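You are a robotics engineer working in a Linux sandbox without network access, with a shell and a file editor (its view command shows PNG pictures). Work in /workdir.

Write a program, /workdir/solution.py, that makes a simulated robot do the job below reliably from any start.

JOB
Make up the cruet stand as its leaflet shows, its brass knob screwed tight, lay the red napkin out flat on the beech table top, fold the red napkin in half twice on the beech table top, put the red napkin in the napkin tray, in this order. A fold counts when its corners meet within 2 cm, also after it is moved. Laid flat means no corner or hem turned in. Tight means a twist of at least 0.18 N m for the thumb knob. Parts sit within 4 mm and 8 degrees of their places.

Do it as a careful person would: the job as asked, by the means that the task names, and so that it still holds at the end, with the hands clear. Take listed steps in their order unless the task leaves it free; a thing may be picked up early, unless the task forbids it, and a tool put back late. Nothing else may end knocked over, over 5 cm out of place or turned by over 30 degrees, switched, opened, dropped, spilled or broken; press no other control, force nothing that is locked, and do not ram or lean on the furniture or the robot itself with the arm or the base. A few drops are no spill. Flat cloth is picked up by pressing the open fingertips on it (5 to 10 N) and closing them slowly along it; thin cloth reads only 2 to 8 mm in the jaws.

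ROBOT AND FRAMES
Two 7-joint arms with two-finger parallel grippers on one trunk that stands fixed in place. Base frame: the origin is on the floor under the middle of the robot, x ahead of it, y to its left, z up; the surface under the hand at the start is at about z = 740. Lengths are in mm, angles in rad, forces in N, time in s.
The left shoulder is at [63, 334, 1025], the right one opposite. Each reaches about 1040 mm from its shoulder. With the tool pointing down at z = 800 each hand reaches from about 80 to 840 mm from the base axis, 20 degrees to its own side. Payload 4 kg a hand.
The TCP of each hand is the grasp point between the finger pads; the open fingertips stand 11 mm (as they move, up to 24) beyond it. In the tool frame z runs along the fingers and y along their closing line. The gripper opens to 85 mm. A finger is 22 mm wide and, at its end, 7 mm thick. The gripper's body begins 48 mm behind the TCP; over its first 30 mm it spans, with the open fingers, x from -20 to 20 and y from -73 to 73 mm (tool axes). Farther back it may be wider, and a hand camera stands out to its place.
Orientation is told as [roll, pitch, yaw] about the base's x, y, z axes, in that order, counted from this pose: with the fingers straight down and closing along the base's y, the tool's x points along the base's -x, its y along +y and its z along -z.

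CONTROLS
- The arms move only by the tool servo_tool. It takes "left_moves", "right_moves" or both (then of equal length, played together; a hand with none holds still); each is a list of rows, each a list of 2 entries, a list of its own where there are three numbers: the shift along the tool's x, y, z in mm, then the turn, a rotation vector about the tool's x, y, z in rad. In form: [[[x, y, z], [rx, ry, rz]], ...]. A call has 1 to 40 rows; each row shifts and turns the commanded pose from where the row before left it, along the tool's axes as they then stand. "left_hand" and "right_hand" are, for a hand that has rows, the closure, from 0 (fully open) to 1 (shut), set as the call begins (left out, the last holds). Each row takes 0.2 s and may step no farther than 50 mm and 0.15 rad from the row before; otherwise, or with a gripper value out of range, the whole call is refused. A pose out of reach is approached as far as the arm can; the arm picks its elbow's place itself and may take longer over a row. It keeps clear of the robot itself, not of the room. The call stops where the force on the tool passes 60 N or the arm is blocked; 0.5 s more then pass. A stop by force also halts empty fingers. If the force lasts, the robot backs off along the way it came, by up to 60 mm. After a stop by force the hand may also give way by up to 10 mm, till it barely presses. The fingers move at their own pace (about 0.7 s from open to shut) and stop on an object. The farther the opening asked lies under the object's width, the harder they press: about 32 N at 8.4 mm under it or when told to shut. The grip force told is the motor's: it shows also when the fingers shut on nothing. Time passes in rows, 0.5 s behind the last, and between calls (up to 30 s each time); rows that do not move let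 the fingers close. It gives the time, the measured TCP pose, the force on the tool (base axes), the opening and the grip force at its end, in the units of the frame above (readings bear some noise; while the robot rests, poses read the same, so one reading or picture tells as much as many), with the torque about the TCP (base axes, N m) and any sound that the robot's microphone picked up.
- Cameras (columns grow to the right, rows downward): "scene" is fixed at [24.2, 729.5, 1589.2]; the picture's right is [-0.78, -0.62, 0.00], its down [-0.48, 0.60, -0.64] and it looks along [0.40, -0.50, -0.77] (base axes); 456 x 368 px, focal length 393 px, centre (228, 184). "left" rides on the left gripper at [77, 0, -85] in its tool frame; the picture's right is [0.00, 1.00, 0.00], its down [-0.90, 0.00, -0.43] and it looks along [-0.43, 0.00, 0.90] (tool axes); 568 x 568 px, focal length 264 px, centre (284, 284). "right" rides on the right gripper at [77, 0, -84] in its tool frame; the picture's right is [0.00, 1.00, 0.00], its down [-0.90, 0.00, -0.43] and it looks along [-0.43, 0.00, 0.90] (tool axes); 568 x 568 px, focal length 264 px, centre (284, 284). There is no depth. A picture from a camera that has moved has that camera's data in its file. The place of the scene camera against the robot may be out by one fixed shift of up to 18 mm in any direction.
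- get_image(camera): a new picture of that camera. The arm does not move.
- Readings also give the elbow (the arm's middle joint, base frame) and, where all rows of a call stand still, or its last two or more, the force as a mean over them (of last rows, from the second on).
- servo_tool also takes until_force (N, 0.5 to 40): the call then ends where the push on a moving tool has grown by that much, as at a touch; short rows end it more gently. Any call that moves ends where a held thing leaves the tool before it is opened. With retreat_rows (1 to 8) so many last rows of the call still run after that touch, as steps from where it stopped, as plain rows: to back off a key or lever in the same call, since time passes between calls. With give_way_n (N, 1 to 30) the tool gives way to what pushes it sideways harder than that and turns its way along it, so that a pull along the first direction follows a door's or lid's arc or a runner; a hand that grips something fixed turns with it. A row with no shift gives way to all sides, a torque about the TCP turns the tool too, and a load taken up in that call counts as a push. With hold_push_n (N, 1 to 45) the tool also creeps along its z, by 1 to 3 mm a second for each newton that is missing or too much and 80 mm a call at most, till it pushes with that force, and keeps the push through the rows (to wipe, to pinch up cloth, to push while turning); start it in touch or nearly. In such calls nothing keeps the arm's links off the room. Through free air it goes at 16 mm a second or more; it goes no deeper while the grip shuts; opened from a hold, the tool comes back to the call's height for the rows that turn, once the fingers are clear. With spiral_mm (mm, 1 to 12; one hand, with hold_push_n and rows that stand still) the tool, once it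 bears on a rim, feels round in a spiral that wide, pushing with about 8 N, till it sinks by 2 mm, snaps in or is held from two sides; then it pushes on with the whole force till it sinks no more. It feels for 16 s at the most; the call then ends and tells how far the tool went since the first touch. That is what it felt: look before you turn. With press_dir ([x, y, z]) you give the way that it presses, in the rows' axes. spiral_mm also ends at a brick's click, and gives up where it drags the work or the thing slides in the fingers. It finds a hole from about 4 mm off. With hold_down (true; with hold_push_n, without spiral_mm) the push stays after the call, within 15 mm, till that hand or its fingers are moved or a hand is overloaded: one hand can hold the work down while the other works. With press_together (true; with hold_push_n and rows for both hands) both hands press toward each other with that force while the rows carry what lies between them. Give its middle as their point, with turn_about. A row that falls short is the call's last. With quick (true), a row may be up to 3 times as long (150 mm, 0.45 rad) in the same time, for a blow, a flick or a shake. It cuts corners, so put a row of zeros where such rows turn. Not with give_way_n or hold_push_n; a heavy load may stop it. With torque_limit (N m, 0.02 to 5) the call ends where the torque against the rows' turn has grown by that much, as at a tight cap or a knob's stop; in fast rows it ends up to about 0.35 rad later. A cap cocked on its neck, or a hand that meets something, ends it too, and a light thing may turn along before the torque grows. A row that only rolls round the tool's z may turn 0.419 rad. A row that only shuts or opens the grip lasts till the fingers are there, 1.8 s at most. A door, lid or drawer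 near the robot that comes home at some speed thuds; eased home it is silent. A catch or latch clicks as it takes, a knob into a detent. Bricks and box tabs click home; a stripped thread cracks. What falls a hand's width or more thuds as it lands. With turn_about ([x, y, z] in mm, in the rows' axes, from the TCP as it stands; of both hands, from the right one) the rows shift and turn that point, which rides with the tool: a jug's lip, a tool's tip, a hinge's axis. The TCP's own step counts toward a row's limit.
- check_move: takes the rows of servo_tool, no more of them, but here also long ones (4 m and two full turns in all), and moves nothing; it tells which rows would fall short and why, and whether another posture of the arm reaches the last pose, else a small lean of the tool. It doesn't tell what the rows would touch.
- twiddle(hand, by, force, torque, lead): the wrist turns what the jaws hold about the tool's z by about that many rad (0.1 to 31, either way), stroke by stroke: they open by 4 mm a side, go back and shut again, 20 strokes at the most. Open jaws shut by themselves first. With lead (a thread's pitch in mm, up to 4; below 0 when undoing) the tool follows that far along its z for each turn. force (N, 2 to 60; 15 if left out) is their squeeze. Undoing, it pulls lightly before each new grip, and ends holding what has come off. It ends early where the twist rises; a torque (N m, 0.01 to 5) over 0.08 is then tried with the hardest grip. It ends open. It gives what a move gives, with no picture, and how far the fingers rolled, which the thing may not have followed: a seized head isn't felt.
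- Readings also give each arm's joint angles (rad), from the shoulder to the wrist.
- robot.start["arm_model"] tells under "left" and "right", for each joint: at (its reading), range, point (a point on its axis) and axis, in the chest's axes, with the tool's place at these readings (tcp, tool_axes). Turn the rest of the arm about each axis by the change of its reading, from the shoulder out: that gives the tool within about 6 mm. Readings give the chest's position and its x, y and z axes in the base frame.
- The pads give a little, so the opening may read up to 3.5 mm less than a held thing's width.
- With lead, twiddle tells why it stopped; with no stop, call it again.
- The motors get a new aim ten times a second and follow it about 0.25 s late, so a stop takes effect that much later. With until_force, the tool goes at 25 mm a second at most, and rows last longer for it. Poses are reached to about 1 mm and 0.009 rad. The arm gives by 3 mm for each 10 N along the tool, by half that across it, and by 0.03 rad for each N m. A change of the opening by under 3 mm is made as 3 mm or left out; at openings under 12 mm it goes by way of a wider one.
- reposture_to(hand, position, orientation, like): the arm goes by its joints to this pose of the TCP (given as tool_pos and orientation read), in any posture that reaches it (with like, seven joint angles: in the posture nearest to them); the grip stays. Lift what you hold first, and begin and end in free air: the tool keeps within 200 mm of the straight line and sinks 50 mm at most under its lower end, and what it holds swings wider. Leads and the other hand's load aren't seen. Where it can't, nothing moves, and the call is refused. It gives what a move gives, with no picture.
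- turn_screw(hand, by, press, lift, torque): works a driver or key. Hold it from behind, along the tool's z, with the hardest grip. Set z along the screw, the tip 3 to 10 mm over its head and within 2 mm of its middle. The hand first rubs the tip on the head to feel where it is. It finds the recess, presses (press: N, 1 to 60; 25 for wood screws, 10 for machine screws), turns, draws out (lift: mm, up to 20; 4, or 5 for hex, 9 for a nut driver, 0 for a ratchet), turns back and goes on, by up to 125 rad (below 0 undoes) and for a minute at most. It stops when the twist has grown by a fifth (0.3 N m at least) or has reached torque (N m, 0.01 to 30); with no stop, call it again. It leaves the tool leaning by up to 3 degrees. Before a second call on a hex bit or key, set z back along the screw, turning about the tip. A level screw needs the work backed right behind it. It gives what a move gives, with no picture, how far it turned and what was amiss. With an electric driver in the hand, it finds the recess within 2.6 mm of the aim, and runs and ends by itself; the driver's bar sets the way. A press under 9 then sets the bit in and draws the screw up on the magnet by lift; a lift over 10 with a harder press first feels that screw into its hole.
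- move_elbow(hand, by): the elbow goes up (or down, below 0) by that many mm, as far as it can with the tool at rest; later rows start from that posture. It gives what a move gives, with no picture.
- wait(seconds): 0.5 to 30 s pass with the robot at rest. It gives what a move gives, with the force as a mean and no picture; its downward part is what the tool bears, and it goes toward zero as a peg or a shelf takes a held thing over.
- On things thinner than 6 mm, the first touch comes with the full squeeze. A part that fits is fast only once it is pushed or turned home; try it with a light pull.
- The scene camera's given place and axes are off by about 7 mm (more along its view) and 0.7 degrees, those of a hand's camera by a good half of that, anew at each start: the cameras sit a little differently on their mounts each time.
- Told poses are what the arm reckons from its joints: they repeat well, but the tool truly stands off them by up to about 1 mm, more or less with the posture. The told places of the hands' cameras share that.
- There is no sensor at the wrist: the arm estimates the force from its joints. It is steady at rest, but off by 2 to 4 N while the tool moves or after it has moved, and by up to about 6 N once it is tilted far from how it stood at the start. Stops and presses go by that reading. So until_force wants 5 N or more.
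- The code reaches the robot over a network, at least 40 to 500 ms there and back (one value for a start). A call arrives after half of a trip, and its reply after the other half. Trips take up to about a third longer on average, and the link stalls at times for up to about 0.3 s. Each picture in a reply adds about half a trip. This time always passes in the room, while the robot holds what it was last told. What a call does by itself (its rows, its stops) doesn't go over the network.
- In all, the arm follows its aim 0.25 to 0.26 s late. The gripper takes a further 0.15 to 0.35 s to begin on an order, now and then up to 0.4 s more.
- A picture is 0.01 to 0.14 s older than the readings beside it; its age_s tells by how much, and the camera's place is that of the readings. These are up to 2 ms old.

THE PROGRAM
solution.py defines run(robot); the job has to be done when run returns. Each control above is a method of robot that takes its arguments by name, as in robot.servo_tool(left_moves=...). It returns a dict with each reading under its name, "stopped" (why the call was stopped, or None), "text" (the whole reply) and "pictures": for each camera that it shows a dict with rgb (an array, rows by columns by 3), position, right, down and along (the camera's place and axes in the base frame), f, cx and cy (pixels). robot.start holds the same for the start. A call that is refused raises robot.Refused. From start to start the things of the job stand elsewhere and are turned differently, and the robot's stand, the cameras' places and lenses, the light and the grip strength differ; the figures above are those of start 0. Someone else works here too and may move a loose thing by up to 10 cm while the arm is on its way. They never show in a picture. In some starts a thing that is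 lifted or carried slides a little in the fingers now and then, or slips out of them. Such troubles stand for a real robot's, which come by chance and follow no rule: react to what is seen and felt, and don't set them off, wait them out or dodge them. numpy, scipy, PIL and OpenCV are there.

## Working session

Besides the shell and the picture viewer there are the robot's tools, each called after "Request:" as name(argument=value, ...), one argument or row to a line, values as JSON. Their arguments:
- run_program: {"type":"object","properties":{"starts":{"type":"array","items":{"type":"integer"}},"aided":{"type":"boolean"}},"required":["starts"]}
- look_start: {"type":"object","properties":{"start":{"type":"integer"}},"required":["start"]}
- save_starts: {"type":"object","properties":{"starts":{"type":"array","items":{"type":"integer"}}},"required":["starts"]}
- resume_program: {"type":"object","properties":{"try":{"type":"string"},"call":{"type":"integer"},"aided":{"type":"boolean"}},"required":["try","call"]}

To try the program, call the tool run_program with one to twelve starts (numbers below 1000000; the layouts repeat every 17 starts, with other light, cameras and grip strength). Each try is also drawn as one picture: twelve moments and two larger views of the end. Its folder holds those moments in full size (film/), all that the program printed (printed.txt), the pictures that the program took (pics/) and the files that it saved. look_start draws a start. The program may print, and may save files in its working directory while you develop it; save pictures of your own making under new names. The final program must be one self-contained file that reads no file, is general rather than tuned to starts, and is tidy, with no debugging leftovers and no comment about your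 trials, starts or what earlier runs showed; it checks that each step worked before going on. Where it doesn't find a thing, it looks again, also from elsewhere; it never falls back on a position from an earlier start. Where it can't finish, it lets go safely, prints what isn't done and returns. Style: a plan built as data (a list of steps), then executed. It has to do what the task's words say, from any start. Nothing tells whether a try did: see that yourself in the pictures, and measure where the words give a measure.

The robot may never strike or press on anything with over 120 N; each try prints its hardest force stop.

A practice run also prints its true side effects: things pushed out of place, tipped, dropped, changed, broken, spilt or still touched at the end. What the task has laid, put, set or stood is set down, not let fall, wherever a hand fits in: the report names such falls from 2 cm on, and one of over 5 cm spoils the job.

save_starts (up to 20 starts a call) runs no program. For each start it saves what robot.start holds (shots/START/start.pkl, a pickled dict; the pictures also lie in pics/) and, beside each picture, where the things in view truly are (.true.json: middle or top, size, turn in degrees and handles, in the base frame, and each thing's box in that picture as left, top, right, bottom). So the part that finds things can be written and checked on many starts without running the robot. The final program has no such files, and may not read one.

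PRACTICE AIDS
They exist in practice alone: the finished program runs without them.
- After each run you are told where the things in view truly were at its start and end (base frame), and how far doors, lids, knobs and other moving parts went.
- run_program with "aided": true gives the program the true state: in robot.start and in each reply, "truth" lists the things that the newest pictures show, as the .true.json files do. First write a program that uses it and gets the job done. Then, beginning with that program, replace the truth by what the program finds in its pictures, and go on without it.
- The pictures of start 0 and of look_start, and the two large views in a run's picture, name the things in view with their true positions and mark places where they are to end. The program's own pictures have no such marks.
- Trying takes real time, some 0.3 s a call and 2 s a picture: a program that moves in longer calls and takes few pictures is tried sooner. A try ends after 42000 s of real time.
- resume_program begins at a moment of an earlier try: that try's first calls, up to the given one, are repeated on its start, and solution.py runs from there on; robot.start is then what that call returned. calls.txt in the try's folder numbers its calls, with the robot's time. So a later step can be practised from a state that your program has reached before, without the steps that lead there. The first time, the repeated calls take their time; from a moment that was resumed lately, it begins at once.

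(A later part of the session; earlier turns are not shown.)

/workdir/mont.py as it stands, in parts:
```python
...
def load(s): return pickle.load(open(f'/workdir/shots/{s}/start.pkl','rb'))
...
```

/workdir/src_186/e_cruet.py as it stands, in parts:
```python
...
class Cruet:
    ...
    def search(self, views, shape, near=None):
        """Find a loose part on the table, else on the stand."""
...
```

Request:
run_program(
  starts=[226,227,228,229,230,231,232,233,234,235,236,237],
)

```text
start 226: the program ran to its end; ended at 1382 s after 731 calls; force stops 0; side effects: none; picture: runs/186_start226/film.png
truly, at the start (base frame, mm): cruet stand middle [660.0, 368.0, 803.0], turned 120.0 degrees; handle post middle [409.0, 408.0, 796.0], turned -94.0 degrees; salt shaker middle [703.0, 171.0, 778.0], turned -126.0 degrees; pepper shaker middle [574.0, 91.0, 778.0], turned 171.0 degrees; sesame oil cruet middle [377.0, 173.0, 784.0], turned -54.0 degrees; rice vinegar cruet middle [369.0, 283.0, 784.0], turned -117.0 degrees; thumb knob middle [306.0, 410.0, 751.0], turned -31.0 degrees; red napkin middle [753.0, -267.0, 770.0], its own corners [[737.0, -138.0, 759.0], [651.0, -304.0, 756.0], [788.0, -395.0, 757.0], [850.0, -226.0, 757.0]], 32% lying open; beech table top top [648.0, 0.0, 740.0], turned -90.0 degrees; napkin tray top [458.0, -320.0, 745.0], turned -90.0 degrees; napkin tray middle [458.0, -320.0, 754.0], turned -90.0 degrees; linen basket middle [752.0, -267.0, 758.0], turned -111.0 degrees; peg board middle [379.0, 410.0, 755.0], turned -94.0 degrees
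truly, at the end (base frame, mm): cruet stand middle [660.0, 396.0, 803.0], turned 119.0 degrees; handle post middle [660.0, 395.0, 810.0], turned -85.0 degrees; salt shaker middle [712.0, 380.0, 790.0], turned 26.0 degrees; pepper shaker middle [676.0, 449.0, 790.0], turned 67.0 degrees; sesame oil cruet middle [645.0, 343.0, 796.0], turned 15.0 degrees; rice vinegar cruet middle [606.0, 410.0, 796.0], turned -108.0 degrees; thumb knob middle [660.0, 396.0, 865.0], turned -49.0 degrees; red napkin middle [460.0, -321.0, 754.0], its own corners [[380.0, -397.0, 750.0], [384.0, -391.0, 747.0], [385.0, -391.0, 746.0], [383.0, -389.0, 760.0]], 25% lying open; napkin tray top [458.0, -320.0, 745.0], turned -90.0 degrees; napkin tray middle [458.0, -320.0, 754.0], turned -90.0 degrees; peg board middle [379.0, 410.0, 755.0], turned -94.0 degrees; splash collar middle [423.0, -615.0, 753.0], turned -90.0 degrees; linen basket middle [752.0, -266.0, 758.0], turned -111.0 degrees
Trouble with 'lay the napkin out flat': the napkin is not in the right hand
All steps are done.

start 227: the program ran to its end; ended at 1819 s after 1010 calls; force stops 0; side effects: none; picture: runs/186_start227/film.png
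truly, at the start (base frame, mm): cruet stand middle [614.0, 238.0, 803.0], turned -89.0 degrees; handle post middle [415.0, 352.0, 796.0], turned -95.0 degrees; salt shaker middle [335.0, 126.0, 778.0], turned -148.0 degrees; pepper shaker middle [453.0, 258.0, 778.0], turned 80.0 degrees; sesame oil cruet middle [471.0, 168.0, 784.0], turned 32.0 degrees; rice vinegar cruet middle [530.0, 38.0, 784.0], turned -152.0 degrees; thumb knob middle [401.0, 398.0, 751.0], turned -5.0 degrees; red napkin middle [812.0, -315.0, 770.0], its own corners [[823.0, -186.0, 759.0], [705.0, -331.0, 756.0], [821.0, -448.0, 757.0], [915.0, -295.0, 757.0]], 32% lying open; beech table top top [648.0, -50.0, 740.0], turned -90.0 degrees; napkin tray top [458.0, -370.0, 745.0], turned -90.0 degrees; peg board middle [385.0, 355.0, 755.0], turned -95.0 degrees; napkin tray middle [458.0, -370.0, 754.0], turned -90.0 degrees; leaflet middle [868.0, 214.0, 873.0], turned -89.0 degrees
truly, at the end (base frame, mm): cruet stand middle [610.0, 345.0, 803.0], turned -89.0 degrees; handle post middle [610.0, 345.0, 810.0], turned -88.0 degrees; salt shaker middle [570.0, 384.0, 790.0], turned 129.0 degrees; pepper shaker middle [571.0, 306.0, 790.0], turned 125.0 degrees; sesame oil cruet middle [648.0, 385.0, 796.0], turned -103.0 degrees; rice vinegar cruet middle [650.0, 307.0, 796.0], turned -17.0 degrees; thumb knob middle [610.0, 345.0, 865.0], turned 68.0 degrees; red napkin middle [462.0, -372.0, 750.0], its own corners [[376.0, -444.0, 746.0], [377.0, -434.0, 747.0], [382.0, -444.0, 754.0], [396.0, -444.0, 754.0]], 27% lying open; beech table top top [648.0, -50.0, 740.0], turned -90.0 degrees; napkin tray top [458.0, -370.0, 745.0], turned -90.0 degrees; napkin tray middle [458.0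, -370.0, 754.0], turned -90.0 degrees; peg board middle [386.0, 355.0, 755.0], turned -95.0 degrees; splash collar middle [423.0, -665.0, 753.0], turned -90.0 degrees
Trouble with 'check the second fold': the corners of the napkin do not meet
All steps are done.

start 228: the program ran to its end; ended at 4353 s after 2397 calls; force stops 0; side effects: none; picture: runs/186_start228/film.png
truly, at the start (base frame, mm): cruet stand middle [691.0, 426.0, 803.0], turned -15.0 degrees; handle post middle [480.0, 469.0, 796.0], turned -109.0 degrees; salt shaker middle [400.0, 250.0, 778.0], turned -143.0 degrees; pepper shaker middle [570.0, 485.0, 778.0], turned -13.0 degrees; sesame oil cruet middle [482.0, 147.0, 784.0], turned 74.0 degrees; rice vinegar cruet middle [404.0, 376.0, 784.0], turned 89.0 degrees; thumb knob middle [642.0, 244.0, 751.0], turned -66.0 degrees; red napkin middle [789.0, -300.0, 770.0], its own corners [[721.0, -189.0, 759.0], [712.0, -376.0, 756.0], [874.0, -402.0, 757.0], [860.0, -223.0, 757.0]], 32% lying open; beech table top top [698.0, 50.0, 740.0], turned -90.0 degrees; napkin tray top [508.0, -270.0, 745.0], turned -90.0 degrees; napkin tray middle [508.0, -270.0, 754.0], turned -90.0 degrees; peg board middle [451.0, 479.0, 755.0], turned -109.0 degrees
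truly, at the end (base frame, mm): cruet stand middle [645.0, 445.0, 803.0], turned -16.0 degrees; handle post middle [646.0, 445.0, 810.0], turned -88.0 degrees; salt shaker middle [597.0, 417.0, 790.0], turned -113.0 degrees; pepper shaker middle [673.0, 396.0, 790.0], turned 107.0 degrees; sesame oil cruet middle [618.0, 493.0, 796.0], turned 19.0 degrees; rice vinegar cruet middle [694.0, 473.0, 796.0], turned 55.0 degrees; thumb knob middle [645.0, 445.0, 865.0], turned 10.0 degrees; red napkin middle [509.0, -267.0, 749.0], its own corners [[424.0, -333.0, 759.0], [438.0, -333.0, 745.0], [435.0, -328.0, 762.0], [427.0, -331.0, 759.0]], 27% lying open; napkin tray top [508.0, -270.0, 745.0], turned -90.0 degrees; peg board middle [451.0, 479.0, 755.0], turned -109.0 degrees; napkin tray middle [508.0, -270.0, 754.0], turned -90.0 degrees; splash collar middle [473.0, -565.0, 753.0], turned -90.0 degrees
Trouble with 'find the cruet stand and its parts': the colours of the wells cannot be made out
Trouble with 'start the knob on the thread': stopped in row 3 (left hand): the held thing left the tool; the commanded pose is now the measured one
Trouble with 'put the rice vinegar cruet in its well': stopped in row 1 (left hand): the held thing left the tool; the commanded pose is now the measured one
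Trouble with 'check the second fold': the corners of the napkin do not meet
Trouble with 'fold the napkin in half': the fingers took too much or too little of the corners
Trouble with 'fold the napkin in half': the fingers took too much or too little of the corners
Trouble with 'check the first fold': the corners of the napkin do not meet
Trouble with 'check the second fold': the corners of the napkin do not meet
Trouble with 'fold the napkin in half': the fingers took too much or too little of the corners
Trouble with 'fold the napkin in half': the fingers took too much or too little of the corners
Trouble with 'fold the napkin in half': the fingers took too much or too little of the corners
All steps are done.

start 229: the program ran to its end; ended at 2130 s after 1090 calls; force stops 0; side effects: none; picture: runs/186_start229/film.png
truly, at the start (base frame, mm): cruet stand middle [721.0, 333.0, 803.0], turned 86.0 degrees; handle post middle [576.0, 414.0, 796.0], turned -94.0 degrees; salt shaker middle [560.0, 324.0, 778.0], turned 139.0 degrees; pepper shaker middle [465.0, 137.0, 778.0], turned -166.0 degrees; sesame oil cruet middle [462.0, 339.0, 784.0], turned 166.0 degrees; rice vinegar cruet middle [605.0, 94.0, 784.0], turned 30.0 degrees; thumb knob middle [544.0, 172.0, 751.0], turned 118.0 degrees; red napkin middle [842.0, -280.0, 770.0], its own corners [[729.0, -216.0, 759.0], [812.0, -384.0, 756.0], [966.0, -327.0, 757.0], [867.0, -178.0, 757.0]], 32% lying open; beech table top top [748.0, 0.0, 740.0], turned -90.0 degrees; napkin tray top [558.0, -320.0, 745.0], turned -90.0 degrees; napkin tray middle [558.0, -320.0, 754.0], turned -90.0 degrees; peg board middle [546.0, 416.0, 755.0], turned -94.0 degrees
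truly, at the end (base frame, mm): cruet stand middle [725.0, 395.0, 803.0], turned 85.0 degrees; handle post middle [725.0, 394.0, 810.0], turned -92.0 degrees; salt shaker middle [761.0, 351.0, 790.0], turned -86.0 degrees; pepper shaker middle [768.0, 431.0, 790.0], turned 52.0 degrees; sesame oil cruet middle [683.0, 359.0, 796.0], turned -134.0 degrees; rice vinegar cruet middle [690.0, 437.0, 796.0], turned -23.0 degrees; thumb knob middle [725.0, 395.0, 865.0], turned 121.0 degrees; red napkin middle [544.0, -325.0, 752.0], its own corners [[468.0, -391.0, 750.0], [471.0, -400.0, 746.0], [466.0, -403.0, 751.0], [475.0, -399.0, 751.0]], 26% lying open; napkin tray top [558.0, -320.0, 745.0], turned -90.0 degrees; peg board middle [546.0, 416.0, 755.0], turned -94.0 degrees; napkin tray middle [558.0, -320.0, 754.0], turned -90.0 degrees; splash collar middle [523.0, -615.0, 753.0], turned -90.0 degrees
Trouble with 'lay the napkin out flat': the napkin would not lie flat
All steps are done.

start 230: the program ran to its end; ended at 4954 s after 2663 calls; force stops 0; side effects: none; picture: runs/186_start230/film.png
truly, at the start (base frame, mm): cruet stand middle [713.0, 286.0, 803.0], turned -107.0 degrees; handle post middle [474.0, 369.0, 796.0], turned -90.0 degrees; salt shaker middle [661.0, 56.0, 778.0], turned -145.0 degrees; pepper shaker middle [393.0, 155.0, 778.0], turned 102.0 degrees; sesame oil cruet middle [511.0, 15.0, 784.0], turned -92.0 degrees; rice vinegar cruet middle [544.0, 281.0, 784.0], turned -110.0 degrees; thumb knob middle [388.0, 412.0, 756.0], turned -48.0 degrees; red napkin middle [860.0, -357.0, 770.0], its own corners [[746.0, -296.0, 759.0], [832.0, -462.0, 756.0], [985.0, -403.0, 757.0], [883.0, -255.0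, 757.0]], 32% lying open; beech table top top [698.0, -50.0, 740.0], turned -90.0 degrees; napkin tray top [508.0, -370.0, 745.0], turned -90.0 degrees; peg board middle [444.0, 369.0, 755.0], turned -90.0 degrees; napkin tray middle [508.0, -370.0, 754.0], turned -90.0 degrees; leaflet middle [928.0, 187.0, 873.0], turned -88.0 degrees
truly, at the end (base frame, mm): cruet stand middle [714.0, 346.0, 803.0], turned -106.0 degrees; handle post middle [713.0, 346.0, 810.0], turned -89.0 degrees; salt shaker middle [687.0, 395.0, 790.0], turned 156.0 degrees; pepper shaker middle [665.0, 320.0, 790.0], turned 132.0 degrees; sesame oil cruet middle [763.0, 373.0, 796.0], turned 112.0 degrees; rice vinegar cruet middle [740.0, 298.0, 796.0], turned 4.0 degrees; thumb knob middle [714.0, 346.0, 865.0], turned -49.0 degrees; red napkin middle [503.0, -370.0, 752.0], its own corners [[421.0, -451.0, 746.0], [443.0, -458.0, 747.0], [427.0, -435.0, 747.0], [425.0, -432.0, 747.0]], 26% lying open; beech table top top [698.0, -50.0, 740.0], turned -90.0 degrees; napkin tray top [508.0, -370.0, 745.0], turned -90.0 degrees; napkin tray middle [508.0, -370.0, 754.0], turned -90.0 degrees; peg board middle [444.0, 369.0, 755.0], turned -90.0 degrees; splash collar middle [473.0, -665.0, 753.0], turned -90.0 degrees
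Trouble with 'lay the napkin out flat': the napkin is not in the left hand
Trouble with 'fold the napkin in half': the fingers took too much or too little of the corners
Trouble with 'check the first fold': the corners of the napkin do not meet
Trouble with 'lay the napkin out flat': the napkin is not in the right hand
Trouble with 'lay the napkin out flat': the napkin would not lie flat
All steps are done.

start 231: the program ran to its end; ended at 2086 s after 1102 calls; force stops 0; side effects: none; picture: runs/186_start231/film.png
truly, at the start (base frame, mm): cruet stand middle [633.0, 317.0, 803.0], turned -4.0 degrees; handle post middle [464.0, 329.0, 796.0], turned -92.0 degrees; salt shaker middle [339.0, 191.0, 778.0], turned -53.0 degrees; pepper shaker middle [556.0, 151.0, 778.0], turned -170.0 degrees; sesame oil cruet middle [529.0, 69.0, 784.0], turned -12.0 degrees; rice vinegar cruet middle [448.0, 1.0, 784.0], turned 9.0 degrees; thumb knob middle [353.0, 390.0, 751.0], turned -68.0 degrees; red napkin middle [722.0, -320.0, 770.0], its own corners [[682.0, -197.0, 759.0], [629.0, -377.0, 756.0], [782.0, -439.0, 757.0], [809.0, -262.0, 757.0]], 32% lying open; beech table top top [648.0, -50.0, 740.0], turned -90.0 degrees; napkin tray top [458.0, -370.0, 745.0], turned -90.0 degrees; peg board middle [434.0, 330.0, 755.0], turned -92.0 degrees; napkin tray middle [458.0, -370.0, 754.0], turned -90.0 degrees; leaflet middle [869.0, 173.0, 873.0], turned -87.0 degrees
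truly, at the end (base frame, mm): cruet stand middle [591.0, 345.0, 803.0], turned -4.0 degrees; handle post middle [591.0, 345.0, 810.0], turned -90.0 degrees; salt shaker middle [550.0, 308.0, 790.0], turned -13.0 degrees; pepper shaker middle [628.0, 303.0, 790.0], turned -41.0 degrees; sesame oil cruet middle [555.0, 387.0, 796.0], turned -92.0 degrees; rice vinegar cruet middle [634.0, 381.0, 796.0], turned -131.0 degrees; thumb knob middle [591.0, 345.0, 865.0], turned -52.0 degrees; red napkin middle [456.0, -362.0, 753.0], its own corners [[383.0, -443.0, 748.0], [381.0, -431.0, 761.0], [382.0, -436.0, 746.0], [379.0, -434.0, 746.0]], 25% lying open; beech table top top [648.0, -50.0, 740.0], turned -90.0 degrees; napkin tray top [458.0, -370.0, 745.0], turned -90.0 degrees; napkin tray middle [458.0, -370.0, 754.0], turned -90.0 degrees; peg board middle [434.0, 330.0, 755.0], turned -92.0 degrees; linen basket middle [715.0, -320.0, 758.0], turned -98.0 degrees; splash collar middle [423.0, -665.0, 753.0], turned -90.0 degrees
Trouble with 'lay the napkin out flat': the napkin is not in the right hand
Trouble with 'check the napkin in the tray': the corners of the napkin do not meet
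All steps are done.

start 232: the program ran to its end; ended at 4843 s after 2281 calls; force stops 0; side effects: none; picture: runs/186_start232/film.png
truly, at the start (base frame, mm): cruet stand middle [611.0, 259.0, 803.0], turned -75.0 degrees; handle post middle [358.0, 446.0, 796.0], turned -90.0 degrees; salt shaker middle [397.0, 312.0, 778.0], turned -30.0 degrees; pepper shaker middle [563.0, 85.0, 778.0], turned 154.0 degrees; sesame oil cruet middle [321.0, 279.0, 784.0], turned -99.0 degrees; rice vinegar cruet middle [333.0, 134.0, 784.0], turned 38.0 degrees; thumb knob middle [450.0, 394.0, 751.0], turned -83.0 degrees; red napkin middle [721.0, -228.0, 770.0], its own corners [[686.0, -103.0, 759.0], [625.0, -281.0, 756.0], [775.0, -350.0, 757.0], [810.0, -174.0, 757.0]], 32% lying open; beech table top top [598.0, 0.0, 740.0], turned -90.0 degrees; napkin tray top [408.0, -320.0, 745.0], turned -90.0 degrees; napkin tray middle [408.0, -320.0, 754.0], turned -90.0 degrees; linen basket middle [719.0, -229.0, 758.0], turned -102.0 degrees; leaflet middle [827.0, 230.0, 873.0], turned -90.0 degrees; peg board middle [328.0, 446.0, 755.0], turned -90.0 degrees
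truly, at the end (base frame, mm): cruet stand middle [612.0, 390.0, 803.0], turned -68.0 degrees; handle post middle [612.0, 390.0, 810.0], turned -90.0 degrees; salt shaker middle [560.0, 411.0, 790.0], turned -29.0 degrees; pepper shaker middle [590.0, 339.0, 790.0], turned -140.0 degrees; sesame oil cruet middle [633.0, 442.0, 796.0], turned 133.0 degrees; rice vinegar cruet middle [663.0, 369.0, 796.0], turned -14.0 degrees; thumb knob middle [612.0, 390.0, 865.0], turned -107.0 degrees; red napkin middle [404.0, -316.0, 750.0], its own corners [[315.0, -402.0, 748.0], [310.0, -394.0, 754.0], [320.0, -394.0, 753.0], [421.0, -226.0, 746.0]], 29% lying open; beech table top top [598.0, 0.0, 740.0], turned -90.0 degrees; napkin tray top [408.0, -320.0, 745.0], turned -90.0 degrees; napkin tray middle [408.0, -320.0, 754.0], turned -90.0 degrees; peg board middle [328.0, 446.0, 755.0], turned -90.0 degrees; splash collar middle [373.0, -615.0, 753.0], turned -90.0 degrees; linen basket middle [719.0, -228.0, 758.0], turned -103.0 degrees
Trouble with 'put the rice vinegar cruet in its well': the rice vinegar cruet is not between the fingers
Trouble with 'put the rice vinegar cruet in its well': stopped in row 3 (left hand): the held thing left the tool; the commanded pose is now the measured one
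Trouble with 'lay the napkin out flat': the napkin would not lie flat
Trouble with 'lay the napkin out flat': the napkin is not in the left hand
Trouble with 'lay the napkin out flat': the napkin is not in the left hand
All steps are done.

start 233: the program ran to its end; ended at 1219 s after 547 calls; force stops 0; side effects: none; picture: runs/186_start233/film.png
truly, at the start (base frame, mm): cruet stand middle [590.0, 251.0, 803.0], turned -155.0 degrees; handle post middle [467.0, 420.0, 796.0], turned -74.0 degrees; salt shaker middle [394.0, 246.0, 778.0], turned 158.0 degrees; pepper shaker middle [336.0, 480.0, 778.0], turned 87.0 degrees; sesame oil cruet middle [319.0, 317.0, 784.0], turned 26.0 degrees; rice vinegar cruet middle [383.0, 64.0, 784.0], turned -24.0 degrees; thumb knob middle [335.0, 191.0, 751.0], turned 137.0 degrees; red napkin middle [719.0, -308.0, 770.0], its own corners [[713.0, -179.0, 759.0], [615.0, -338.0, 756.0], [746.0, -439.0, 757.0], [819.0, -275.0, 757.0]], 32% lying open; beech table top top [598.0, 0.0, 740.0], turned -90.0 degrees; napkin tray top [408.0, -320.0, 745.0], turned -90.0 degrees; peg board middle [438.0, 412.0, 755.0], turned -74.0 degrees; leaflet middle [816.0, 255.0, 873.0], turned -95.0 degrees; napkin tray middle [408.0, -320.0, 754.0], turned -90.0 degrees
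truly, at the end (base frame, mm): cruet stand middle [591.0, 354.0, 803.0], turned -156.0 degrees; handle post middle [591.0, 354.0, 810.0], turned -82.0 degrees; salt shaker middle [610.0, 406.0, 790.0], turned 45.0 degrees; pepper shaker middle [540.0, 374.0, 790.0], turned 57.0 degrees; sesame oil cruet middle [643.0, 334.0, 796.0], turned 168.0 degrees; rice vinegar cruet middle [572.0, 302.0, 796.0], turned 44.0 degrees; thumb knob middle [591.0, 354.0, 865.0], turned 79.0 degrees; red napkin middle [410.0, -310.0, 751.0], its own corners [[325.0, -384.0, 748.0], [330.0, -386.0, 746.0], [328.0, -379.0, 746.0], [338.0, -378.0, 745.0]], 25% lying open; beech table top top [598.0, 0.0, 740.0], turned -90.0 degrees; napkin tray top [408.0, -320.0, 745.0], turned -90.0 degrees; peg board middle [438.0, 412.0, 755.0], turned -74.0 degrees; napkin tray middle [408.0, -320.0, 754.0], turned -90.0 degrees; splash collar middle [373.0, -615.0, 753.0], turned -90.0 degrees; linen basket middle [717.0, -308.0, 758.0], turned -115.0 degrees; leaflet middle [816.0, 255.0, 873.0], turned -95.0 degrees
All steps are done.

start 234: the program ran to its end; ended at 1958 s after 970 calls; force stops 0; side effects: none; picture: runs/186_start234/film.png
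truly, at the start (base frame, mm): cruet stand middle [671.0, 417.0, 803.0], turned 101.0 degrees; handle post middle [466.0, 494.0, 796.0], turned -102.0 degrees; salt shaker middle [584.0, 541.0, 778.0], turned -48.0 degrees; pepper shaker middle [565.0, 175.0, 778.0], turned 53.0 degrees; sesame oil cruet middle [415.0, 179.0, 784.0], turned 151.0 degrees; rice vinegar cruet middle [404.0, 423.0, 784.0], turned 0.0 degrees; thumb knob middle [404.0, 589.0, 751.0], turned 107.0 degrees; red napkin middle [766.0, -114.0, 770.0], its own corners [[735.0, 12.0, 759.0], [669.0, -163.0, 756.0], [816.0, -238.0, 757.0], [857.0, -63.0, 757.0]], 32% lying open; beech table top top [698.0, 100.0, 740.0], turned -90.0 degrees; napkin tray top [508.0, -220.0, 745.0], turned -90.0 degrees; napkin tray middle [508.0, -220.0, 754.0], turned -90.0 degrees; linen basket middle [764.0, -115.0, 758.0], turned -104.0 degrees; peg board middle [436.0, 500.0, 755.0], turned -102.0 degrees
truly, at the end (base frame, mm): cruet stand middle [671.0, 489.0, 803.0], turned 100.0 degrees; handle post middle [671.0, 490.0, 810.0], turned -32.0 degrees; salt shaker middle [717.0, 457.0, 790.0], turned 94.0 degrees; pepper shaker middle [704.0, 533.0, 790.0], turned -69.0 degrees; sesame oil cruet middle [639.0, 444.0, 796.0], turned -160.0 degrees; rice vinegar cruet middle [626.0, 521.0, 796.0], turned -30.0 degrees; thumb knob middle [671.0, 489.0, 865.0], turned 150.0 degrees; red napkin middle [514.0, -242.0, 749.0], its own corners [[429.0, -317.0, 747.0], [431.0, -310.0, 746.0], [436.0, -307.0, 749.0], [427.0, -306.0, 747.0]], 26% lying open; beech table top top [698.0, 100.0, 740.0], turned -90.0 degrees; napkin tray top [514.0, -235.0, 745.0], turned -87.0 degrees; peg board middle [436.0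, 500.0, 755.0], turned -102.0 degrees; splash collar middle [473.0, -515.0, 753.0], turned -90.0 degrees; napkin tray middle [514.0, -235.0, 754.0], turned -87.0 degrees; enamel pot middle [648.0, -635.0, 781.0], turned -90.0 degrees; pot ring middle [463.0, -680.0, 747.0], turned -90.0 degrees
Trouble with 'lay the napkin out flat': the napkin is not in the left hand
Trouble with 'check the first fold': the napkin does not lie folded
All steps are done.

start 235: the program ran to its end; ended at 2583 s after 1350 calls; force stops 0; side effects: none; picture: runs/186_start235/film.png
truly, at the start (base frame, mm): cruet stand middle [667.0, 110.0, 803.0], turned -113.0 degrees; handle post middle [538.0, 392.0, 796.0], turned -74.0 degrees; salt shaker middle [517.0, 266.0, 778.0], turned 53.0 degrees; pepper shaker middle [479.0, 37.0, 778.0], turned 44.0 degrees; sesame oil cruet middle [444.0, 277.0, 784.0], turned -143.0 degrees; rice vinegar cruet middle [600.0, 284.0, 784.0], turned 17.0 degrees; thumb knob middle [612.0, 341.0, 751.0], turned -60.0 degrees; red napkin middle [798.0, -372.0, 770.0], its own corners [[808.0, -242.0, 759.0], [691.0, -388.0, 756.0], [808.0, -504.0, 757.0], [901.0, -351.0, 757.0]], 32% lying open; beech table top top [698.0, -50.0, 740.0], turned -90.0 degrees; napkin tray top [508.0, -370.0, 745.0], turned -90.0 degrees; napkin tray middle [508.0, -370.0, 754.0], turned -90.0 degrees; peg board middle [509.0, 383.0, 755.0], turned -74.0 degrees
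truly, at the end (base frame, mm): cruet stand middle [672.0, 344.0, 803.0], turned -107.0 degrees; handle post middle [671.0, 344.0, 810.0], turned -106.0 degrees; salt shaker middle [646.0, 392.0, 790.0], turned -22.0 degrees; pepper shaker middle [623.0, 318.0, 790.0], turned 74.0 degrees; sesame oil cruet middle [721.0, 370.0, 796.0], turned 66.0 degrees; rice vinegar cruet middle [698.0, 295.0, 796.0], turned 130.0 degrees; thumb knob middle [672.0, 344.0, 865.0], turned -24.0 degrees; red napkin middle [508.0, -367.0, 756.0], its own corners [[441.0, -447.0, 752.0], [437.0, -446.0, 751.0], [435.0, -446.0, 750.0], [445.0, -441.0, 755.0]], 22% lying open; beech table top top [698.0, -50.0, 740.0], turned -90.0 degrees; napkin tray top [508.0, -370.0, 745.0], turned -90.0 degrees; napkin tray middle [508.0, -370.0, 754.0], turned -90.0 degrees; peg board middle [509.0, 383.0, 755.0], turned -74.0 degrees; splash collar middle [473.0, -665.0, 753.0], turned -90.0 degrees; linen basket middle [780.0, -387.0, 758.0], turned -130.0 degrees
Trouble with 'lay the napkin out flat': the fingers do not get hold of the napkin
Trouble with 'check the second fold': a corner of the napkin stands up
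Trouble with 'lay the napkin out flat': the napkin would not lie flat
All steps are done.

start 236: the program ran to its end; ended at 2538 s after 1279 calls; force stops 0; side effects: none; picture: runs/186_start236/film.png
truly, at the start (base frame, mm): cruet stand middle [669.0, 289.0, 803.0], turned 38.0 degrees; handle post middle [435.0, 493.0, 796.0], turned -93.0 degrees; salt shaker middle [427.0, 377.0, 778.0], turned -131.0 degrees; pepper shaker middle [499.0, 169.0, 778.0], turned 22.0 degrees; sesame oil cruet middle [603.0, 469.0, 784.0], turned -74.0 degrees; rice vinegar cruet middle [436.0, 311.0, 784.0], turned -118.0 degrees; thumb knob middle [355.0, 541.0, 751.0], turned 91.0 degrees; red napkin middle [724.0, -161.0, 770.0], its own corners [[630.0, -71.0, 759.0], [669.0, -254.0, 756.0], [833.0, -237.0, 757.0], [773.0, -68.0, 757.0]], 31% lying open; beech table top top [648.0, 50.0, 740.0], turned -90.0 degrees; napkin tray top [458.0, -270.0, 745.0], turned -90.0 degrees; napkin tray middle [458.0, -270.0, 754.0], turned -90.0 degrees; linen basket middle [723.0, -162.0, 758.0], turned -72.0 degrees; peg board middle [405.0, 495.0, 755.0], turned -94.0 degrees
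truly, at the end (base frame, mm): cruet stand middle [670.0, 445.0, 803.0], turned 39.0 degrees; handle post middle [669.0, 445.0, 810.0], turned -96.0 degrees; salt shaker middle [664.0, 390.0, 790.0], turned -41.0 degrees; pepper shaker middle [724.0, 439.0, 790.0], turned -165.0 degrees; sesame oil cruet middle [615.0, 450.0, 796.0], turned -89.0 degrees; rice vinegar cruet middle [674.0, 499.0, 796.0], turned 94.0 degrees; thumb knob middle [670.0, 445.0, 865.0], turned 127.0 degrees; red napkin middle [464.0, -265.0, 749.0], its own corners [[383.0, -337.0, 750.0], [390.0, -339.0, 749.0], [379.0, -331.0, 751.0], [376.0, -330.0, 749.0]], 27% lying open; beech table top top [648.0, 50.0, 740.0], turned -90.0 degrees; napkin tray top [458.0, -270.0, 745.0], turned -90.0 degrees; peg board middle [405.0, 495.0, 755.0], turned -93.0 degrees; napkin tray middle [458.0, -270.0, 754.0], turned -90.0 degrees; splash collar middle [423.0, -565.0, 753.0], turned -90.0 degrees; enamel pot middle [598.0, -685.0, 781.0], turned -90.0 degrees
Trouble with 'make room on the beech top': stopped in row 6 (left hand): the held thing left the tool; the commanded pose is now the measured one
Trouble with 'check the first fold': the corners of the napkin do not meet
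Trouble with 'check the first fold': the corners of the napkin do not meet
All steps are done.

start 237: the program ran to its end; ended at 7614 s after 4359 calls; force stops 0; side effects: none; picture: runs/186_start237/film.png
truly, at the start (base frame, mm): cruet stand middle [702.0, 248.0, 803.0], turned -81.0 degrees; handle post middle [561.0, 331.0, 796.0], turned -88.0 degrees; salt shaker middle [431.0, 136.0, 778.0], turned -94.0 degrees; pepper shaker middle [549.0, 237.0, 778.0], turned -71.0 degrees; sesame oil cruet middle [449.0, 38.0, 784.0], turned 39.0 degrees; rice vinegar cruet middle [577.0, 98.0, 784.0], turned 77.0 degrees; thumb knob middle [634.0, 85.0, 751.0], turned -90.0 degrees; red napkin middle [793.0, -384.0, 770.0], its own corners [[738.0, -266.0, 759.0], [707.0, -451.0, 756.0], [866.0, -495.0, 757.0], [872.0, -316.0, 757.0]], 31% lying open; beech table top top [748.0, -100.0, 740.0], turned -90.0 degrees; napkin tray top [558.0, -420.0, 745.0], turned -90.0 degrees; napkin tray middle [558.0, -420.0, 754.0], turned -90.0 degrees; peg board middle [531.0, 330.0, 755.0], turned -88.0 degrees
truly, at the end (base frame, mm): cruet stand middle [701.0, 290.0, 803.0], turned -81.0 degrees; salt shaker middle [655.0, 324.0, 790.0], turned -157.0 degrees; pepper shaker middle [668.0, 246.0, 790.0], turned -26.0 degrees; red napkin middle [573.0, -20.0, 742.0], its own corners [[729.0, -187.0, 741.0], [455.0, -133.0, 741.0], [423.0, 143.0, 742.0], [703.0, 122.0, 747.0]], 93% lying open; beech table top top [748.0, -100.0, 740.0], turned -90.0 degrees; napkin tray top [558.0, -420.0, 745.0], turned -90.0 degrees; peg board middle [531.0, 330.0, 755.0], turned -88.0 degrees; napkin tray middle [558.0, -420.0, 754.0], turned -90.0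 degrees; linen basket middle [790.0, -385.0, 758.0], turned -93.0 degrees
Trouble with 'fold the napkin in half': the fingers did not take the corners cleanly
Trouble with 'fold the napkin in half': the fingers took too much or too little of the corners
Trouble with 'fold the napkin in half': the fingers took too much or too little of the corners
Trouble with 'check the first fold': the corners of the napkin do not meet
Trouble with 'fold the napkin in half': the fingers took too much or too little of the corners
Trouble with 'lay the napkin out flat': the napkin would not lie flat
Trouble with 'lay the napkin out flat': the napkin would not lie flat
Trouble with 'lay the napkin out flat': the napkin would not lie flat
Trouble with 'lay the napkin out flat': the napkin would not lie flat
Trouble with 'lay the napkin out flat': the napkin is not in the right hand
Trouble with 'lay the napkin out flat': the napkin is not in the right hand
Trouble with 'lay the napkin out flat': the napkin would not lie flat
Not done: lay the napkin out flat; fold the napkin in half; check the first fold; fold the napkin in half again; check the second fold; put the napkin in the tray; check the napkin in the tray; draw the right hand clear; check the cruet stand again; draw the left hand clear
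```

```bash
cd /workdir; python3 - <<'EOF'
import numpy as np
D={226:[[380,-397,750],[384,-391,747],[385,-391,746],[383,-389,760]],227:[[376,-444,746],[377,-434,747],[382,-444,754],[396,-444,754]],228:[[424,-333,759],[438,-333,745],[435,-328,762],[427,-331,759]],229:[[468,-391,750],[471,-400,746],[466,-403,751],[475,-399,751]],230:[[421,-451,746],[443,-458,747],[427,-435,747],[425,-432,747]],231:[[383,-443,748],[381,-431,761],[382,-436,746],[379,-434,746]],232:[[315,-402,748],[310,-394,754],[320,-394,753],[421,-226,746]],233:[[325,-384,748],[330,-386,746],[328,-379,746],[338,-378,745]],234:[[429,-317,747],[431,-310,746],[436,-307,749],[427,-306,747]],235:[[441,-447,752],[437,-446,751],[435,-446,750],[445,-441,755]],236:[[383,-337,750],[390,-339,749],[379,-331,751],[376,-330,749]]}
for k,C in D.items():
    C=np.array(C,float); d=C[:,None]-C[None]; print(k,np.linalg.norm(d,axis=2).max().round(1),np.linalg.norm(d[...,:2],axis=2).max().round(1),np.linalg.norm(C-C.mean(0),axis=1).max().round(1))
EOF
ls runs/186_start237 | head; ls runs/186_start237/pics | wc -l; ls runs/186_start237/pics | tail -4; tail -5 runs/186_start237/calls.txt | cut -c1-300; cat runs/186_start237/pics/$(ls runs/186_start237/pics | grep json | tail -1)
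```

```text
226 14.3 8.5 9.7
227 22.6 21.5 14.0
228 19.8 14.0 13.4
229 12.2 12.2 7.5
230 31.6 31.6 19.8
231 17.8 12.2 11.9
232 205.5 205.5 150.7
233 14.6 14.3 8.7
234 12.4 12.2 7.2
235 12.2 11.2 7.4
236 16.6 16.6 9.3
calls.txt
film
film.png
pics
printed.txt
solution.py
830
976_left.json
976_left.png
977_right.json
977_right.png
4355 7603.6 s servo_tool
4356 7604.4 s servo_tool
4357 7608.8 s servo_tool
4358 7609.6 s servo_tool
4359 7614.1 s servo_tool
{"position": [651.6, -120.7, 918.0], "right": [0.0147, -0.9999, -0.0007], "down": [-0.9015, -0.0135, 0.4327], "along": [-0.4327, -0.0058, -0.9016], "f": 264.0, "cx": 284.0, "cy": 284.0, "age_s": 0.101}
```

```bash
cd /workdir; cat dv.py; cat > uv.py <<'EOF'
"""sheets from the pictures of unaided runs"""
import json,glob,cv2,numpy as np,sys,re
def pics(run):
    o=[]
    for f in glob.glob(f'/workdir/runs/{run}/pics/*.json'):
        m=re.search(r'/(\d+)_(\w+)\.json',f)
        if m: j=json.load(open(f)); j.update(n=int(m[1]),cam=m[2],file=f[:-4]+'png'); o.append(j)
    return sorted(o,key=lambda j:j['n'])
def rect2(j,c,half,size,z=741):
    g=(np.arange(size)-size/2+.5)*half*2/size; P=np.stack([*np.meshgrid(c[0]-g,c[1]-g,indexing='ij'),np.full((size,size),z)],-1)-j['position']
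    d=P@j['along']; im=cv2.imread(j['file'])
    if half/size>1.2: im=cv2.GaussianBlur(im,(0,0),0.6)
    im=cv2.remap(im,(j['cx']+j['f']*(P@j['right'])/d).astype('f'),(j['cy']+j['f']*(P@j['down'])/d).astype('f'),cv2.INTER_CUBIC)
    cv2.putText(im,str(j['n']),(2,12),0,.42,(0,255,0),1); return im
def sheet2(ims,cols,name='/workdir/v/a.png'):
    ims=ims+[ims[0]*0]*(-len(ims)%cols); cv2.imwrite(name,np.vstack([np.hstack(ims[i:i+cols]) for i in range(0,len(ims),cols)]))
def looks(run): return [j for j in pics(run) if j['cam']=='right' and abs(j['position'][2]-1124)<5 and j['position'][1]>-180 and j['along'][0]>0.3]
if __name__=='__main__':
    L=looks(sys.argv[1]); print(len(L)); a,b=int(sys.argv[2]),int(sys.argv[3])
    sheet2([rect2(j,np.array(j['position'])+[90,0,0],250,140) for j in L[a:b]],10)
EOF
python3 uv.py 186_start237 0 80
```

```text
"""offline: exec the sources, load the hand views of a run"""
import glob,pickle,cv2,numpy as np,re
exec(''.join(open(f).read() for f in sorted(glob.glob('/workdir/src/[a-y]_*.py'))))
def records(run):
    with open(glob.glob(f'/workdir/runs/{run}*/data.pkl')[0] if '_' not in run else f'/workdir/runs/{run}/data.pkl','rb') as f:
        while True:
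            try: yield pickle.load(f)
            except EOFError: return
def eyes(s):
    E={}
    st=pickle.load(open(f'/workdir/shots/{s}/start.pkl','rb'))
    for h in HANDS:
        E[h]=Eye(); ax=Rotation.from_euler('xyz',st[h+'_orientation']).as_matrix()@TOOL_DOWN
        calibrate(E[h],[View(st['pictures'][h],E[h],(np.array(st[h+'_tool_pos']),ax),85)])
    return E
def view(r,E):
    p=dict(r['pic']); p['rgb']=cv2.imdecode(p['png'],1); h=r['cam']; n=r['now']
    v=View(p,E[h],(np.array(n[h+'_tool_pos']),Rotation.from_euler('xyz',n[h+'_orientation']).as_matrix()@TOOL_DOWN),n[h+'_grip_width']); v.rgb=p['rgb']; v.n=r['n']; v.cam=h
    t=[t for t in r['truth'] or [] if t['name']=='red napkin']; v.C=np.array(t[0]['own_corners']) if t else None; v.open=t[0].get('lies_open') if t else None
    return v
def views(run,s=0):
    E=eyes(s); return [view(r,E) for r in records(run) if r['cam']!='scene']
def top(v,pts):
    px=v.project(pts).astype(np.float32); return cv2.remap(v.rgb,px[...,0],px[...,1],cv2.INTER_LINEAR)
def up(im): return np.ascontiguousarray(im[::-1,::-1])
def state(s,run='087'):
    st=pickle.load(open(f'/workdir/runs/{run}_start{s}/state.pkl','rb')); E={}
    for h,(m,b) in st['eyes'].items(): E[h]=Eye(); E[h].mount,E[h].beech=m,b
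    return E,st
def rsurvey(s):
    E,st=state(s); return [view(r,E) for r in records(f'087_start{s}') if r['tag']=='rsurvey'],st
def selfcal(run,h='left'):
    E={k:Eye() for k in HANDS}; R=[r for r in records(run) if r['cam']==h]
    vs=[view(r,E) for r in R[:7]]; calibrate(E[h],vs[:4]); stand=find_stand(vs[:4]); stand=find_stand(vs[6:7])
    refine_mount(E[h],stand,vs[:4],[v for v in vs if fit_stand([v],stand)[1]>60])
    return {r['n']:view(r,E) for r in R}
def svs(run):
    d=glob.glob(f'/workdir/runs/{run}*')[0]; st=pickle.load(open(d+'/state.pkl','rb')); E={}
    for h,(m,b) in st['eyes'].items(): E[h]=Eye(); E[h].mount,E[h].beech=m,b
    out=[]
    for r in records(d.split('/')[-1]):
        if r['cam']!='scene': v=view(r,E); v.tag=r['tag']; out.append(v)
    return out,st
def rect(v,c,half=130,n=400,z=743,marks=()):
    g=(np.arange(n)-(n-1)/2)*half*2/n; im=top(v,mesh(c[0]-g,c[1]-g,z)).copy()
    for k in marks: cv2.circle(im,(int(n/2+(c[1]-k[1])*n/2/half),int(n/2+(c[0]-k[0])*n/2/half)),2,(0,255,255),-1)
    cv2.putText(im,f'{v.n}{v.cam[0]}',(3,14),0,.5,(255,255,0),1); return im
def sheet(ims,cols,name='/workdir/v/a.png'):
    ims=list(ims)+[np.zeros_like(ims[0])]*(-len(ims)%cols)
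    cv2.imwrite(name,np.vstack([np.hstack(ims[i:i+cols]) for i in range(0,len(ims),cols)])[:,:,::-1])
def dataset(kind,pick=lambda r:True,pat='*',folder='ds2'):
    for f in sorted(glob.glob(f'/workdir/{folder}/{pat}.pkl')):
        st,rs=pickle.load(open(f,'rb')); E={}
        for h,(m,b) in st['eyes'].items(): E[h]=Eye(); E[h].mount,E[h].beech=m,b
        for r in rs:
            if r['kind']==kind and pick(r):
                v=view(r,E); v.run=r['run']; v.tag=r['tag']; v.st=st; yield v
110
```

View /workdir/v/a.png

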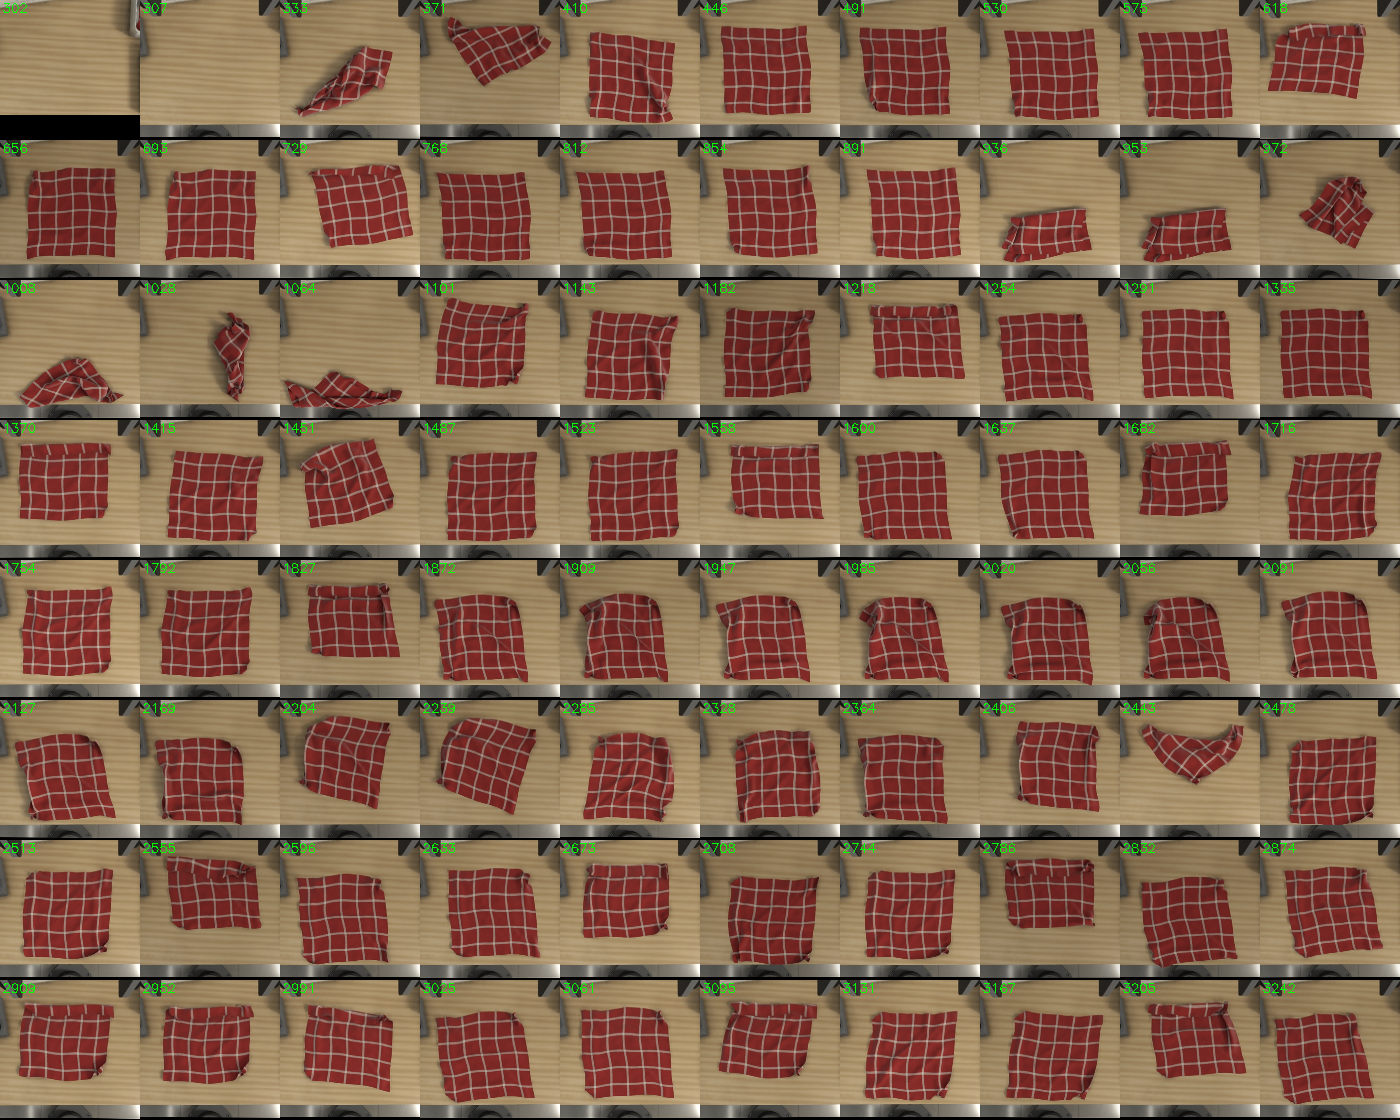

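```bash
cd /workdir && python3 - <<'EOF'
exec(open('uv.py').read().split('if __name')[0])
ims=[]
for run,a,b in (('229',2,22),('230',2,62),('232',2,52)):
    L=looks('186_start'+run); print(run,len(L)); L=L[a:b]
    o=[rect2(j,np.array(j['position'])+[90,0,0],230,110) for j in L]; ims+=o+[o[0]*0]*(-len(o)%13)
sheet2(ims,13)
EOF
```

```text
229 22
230 62
232 52
```

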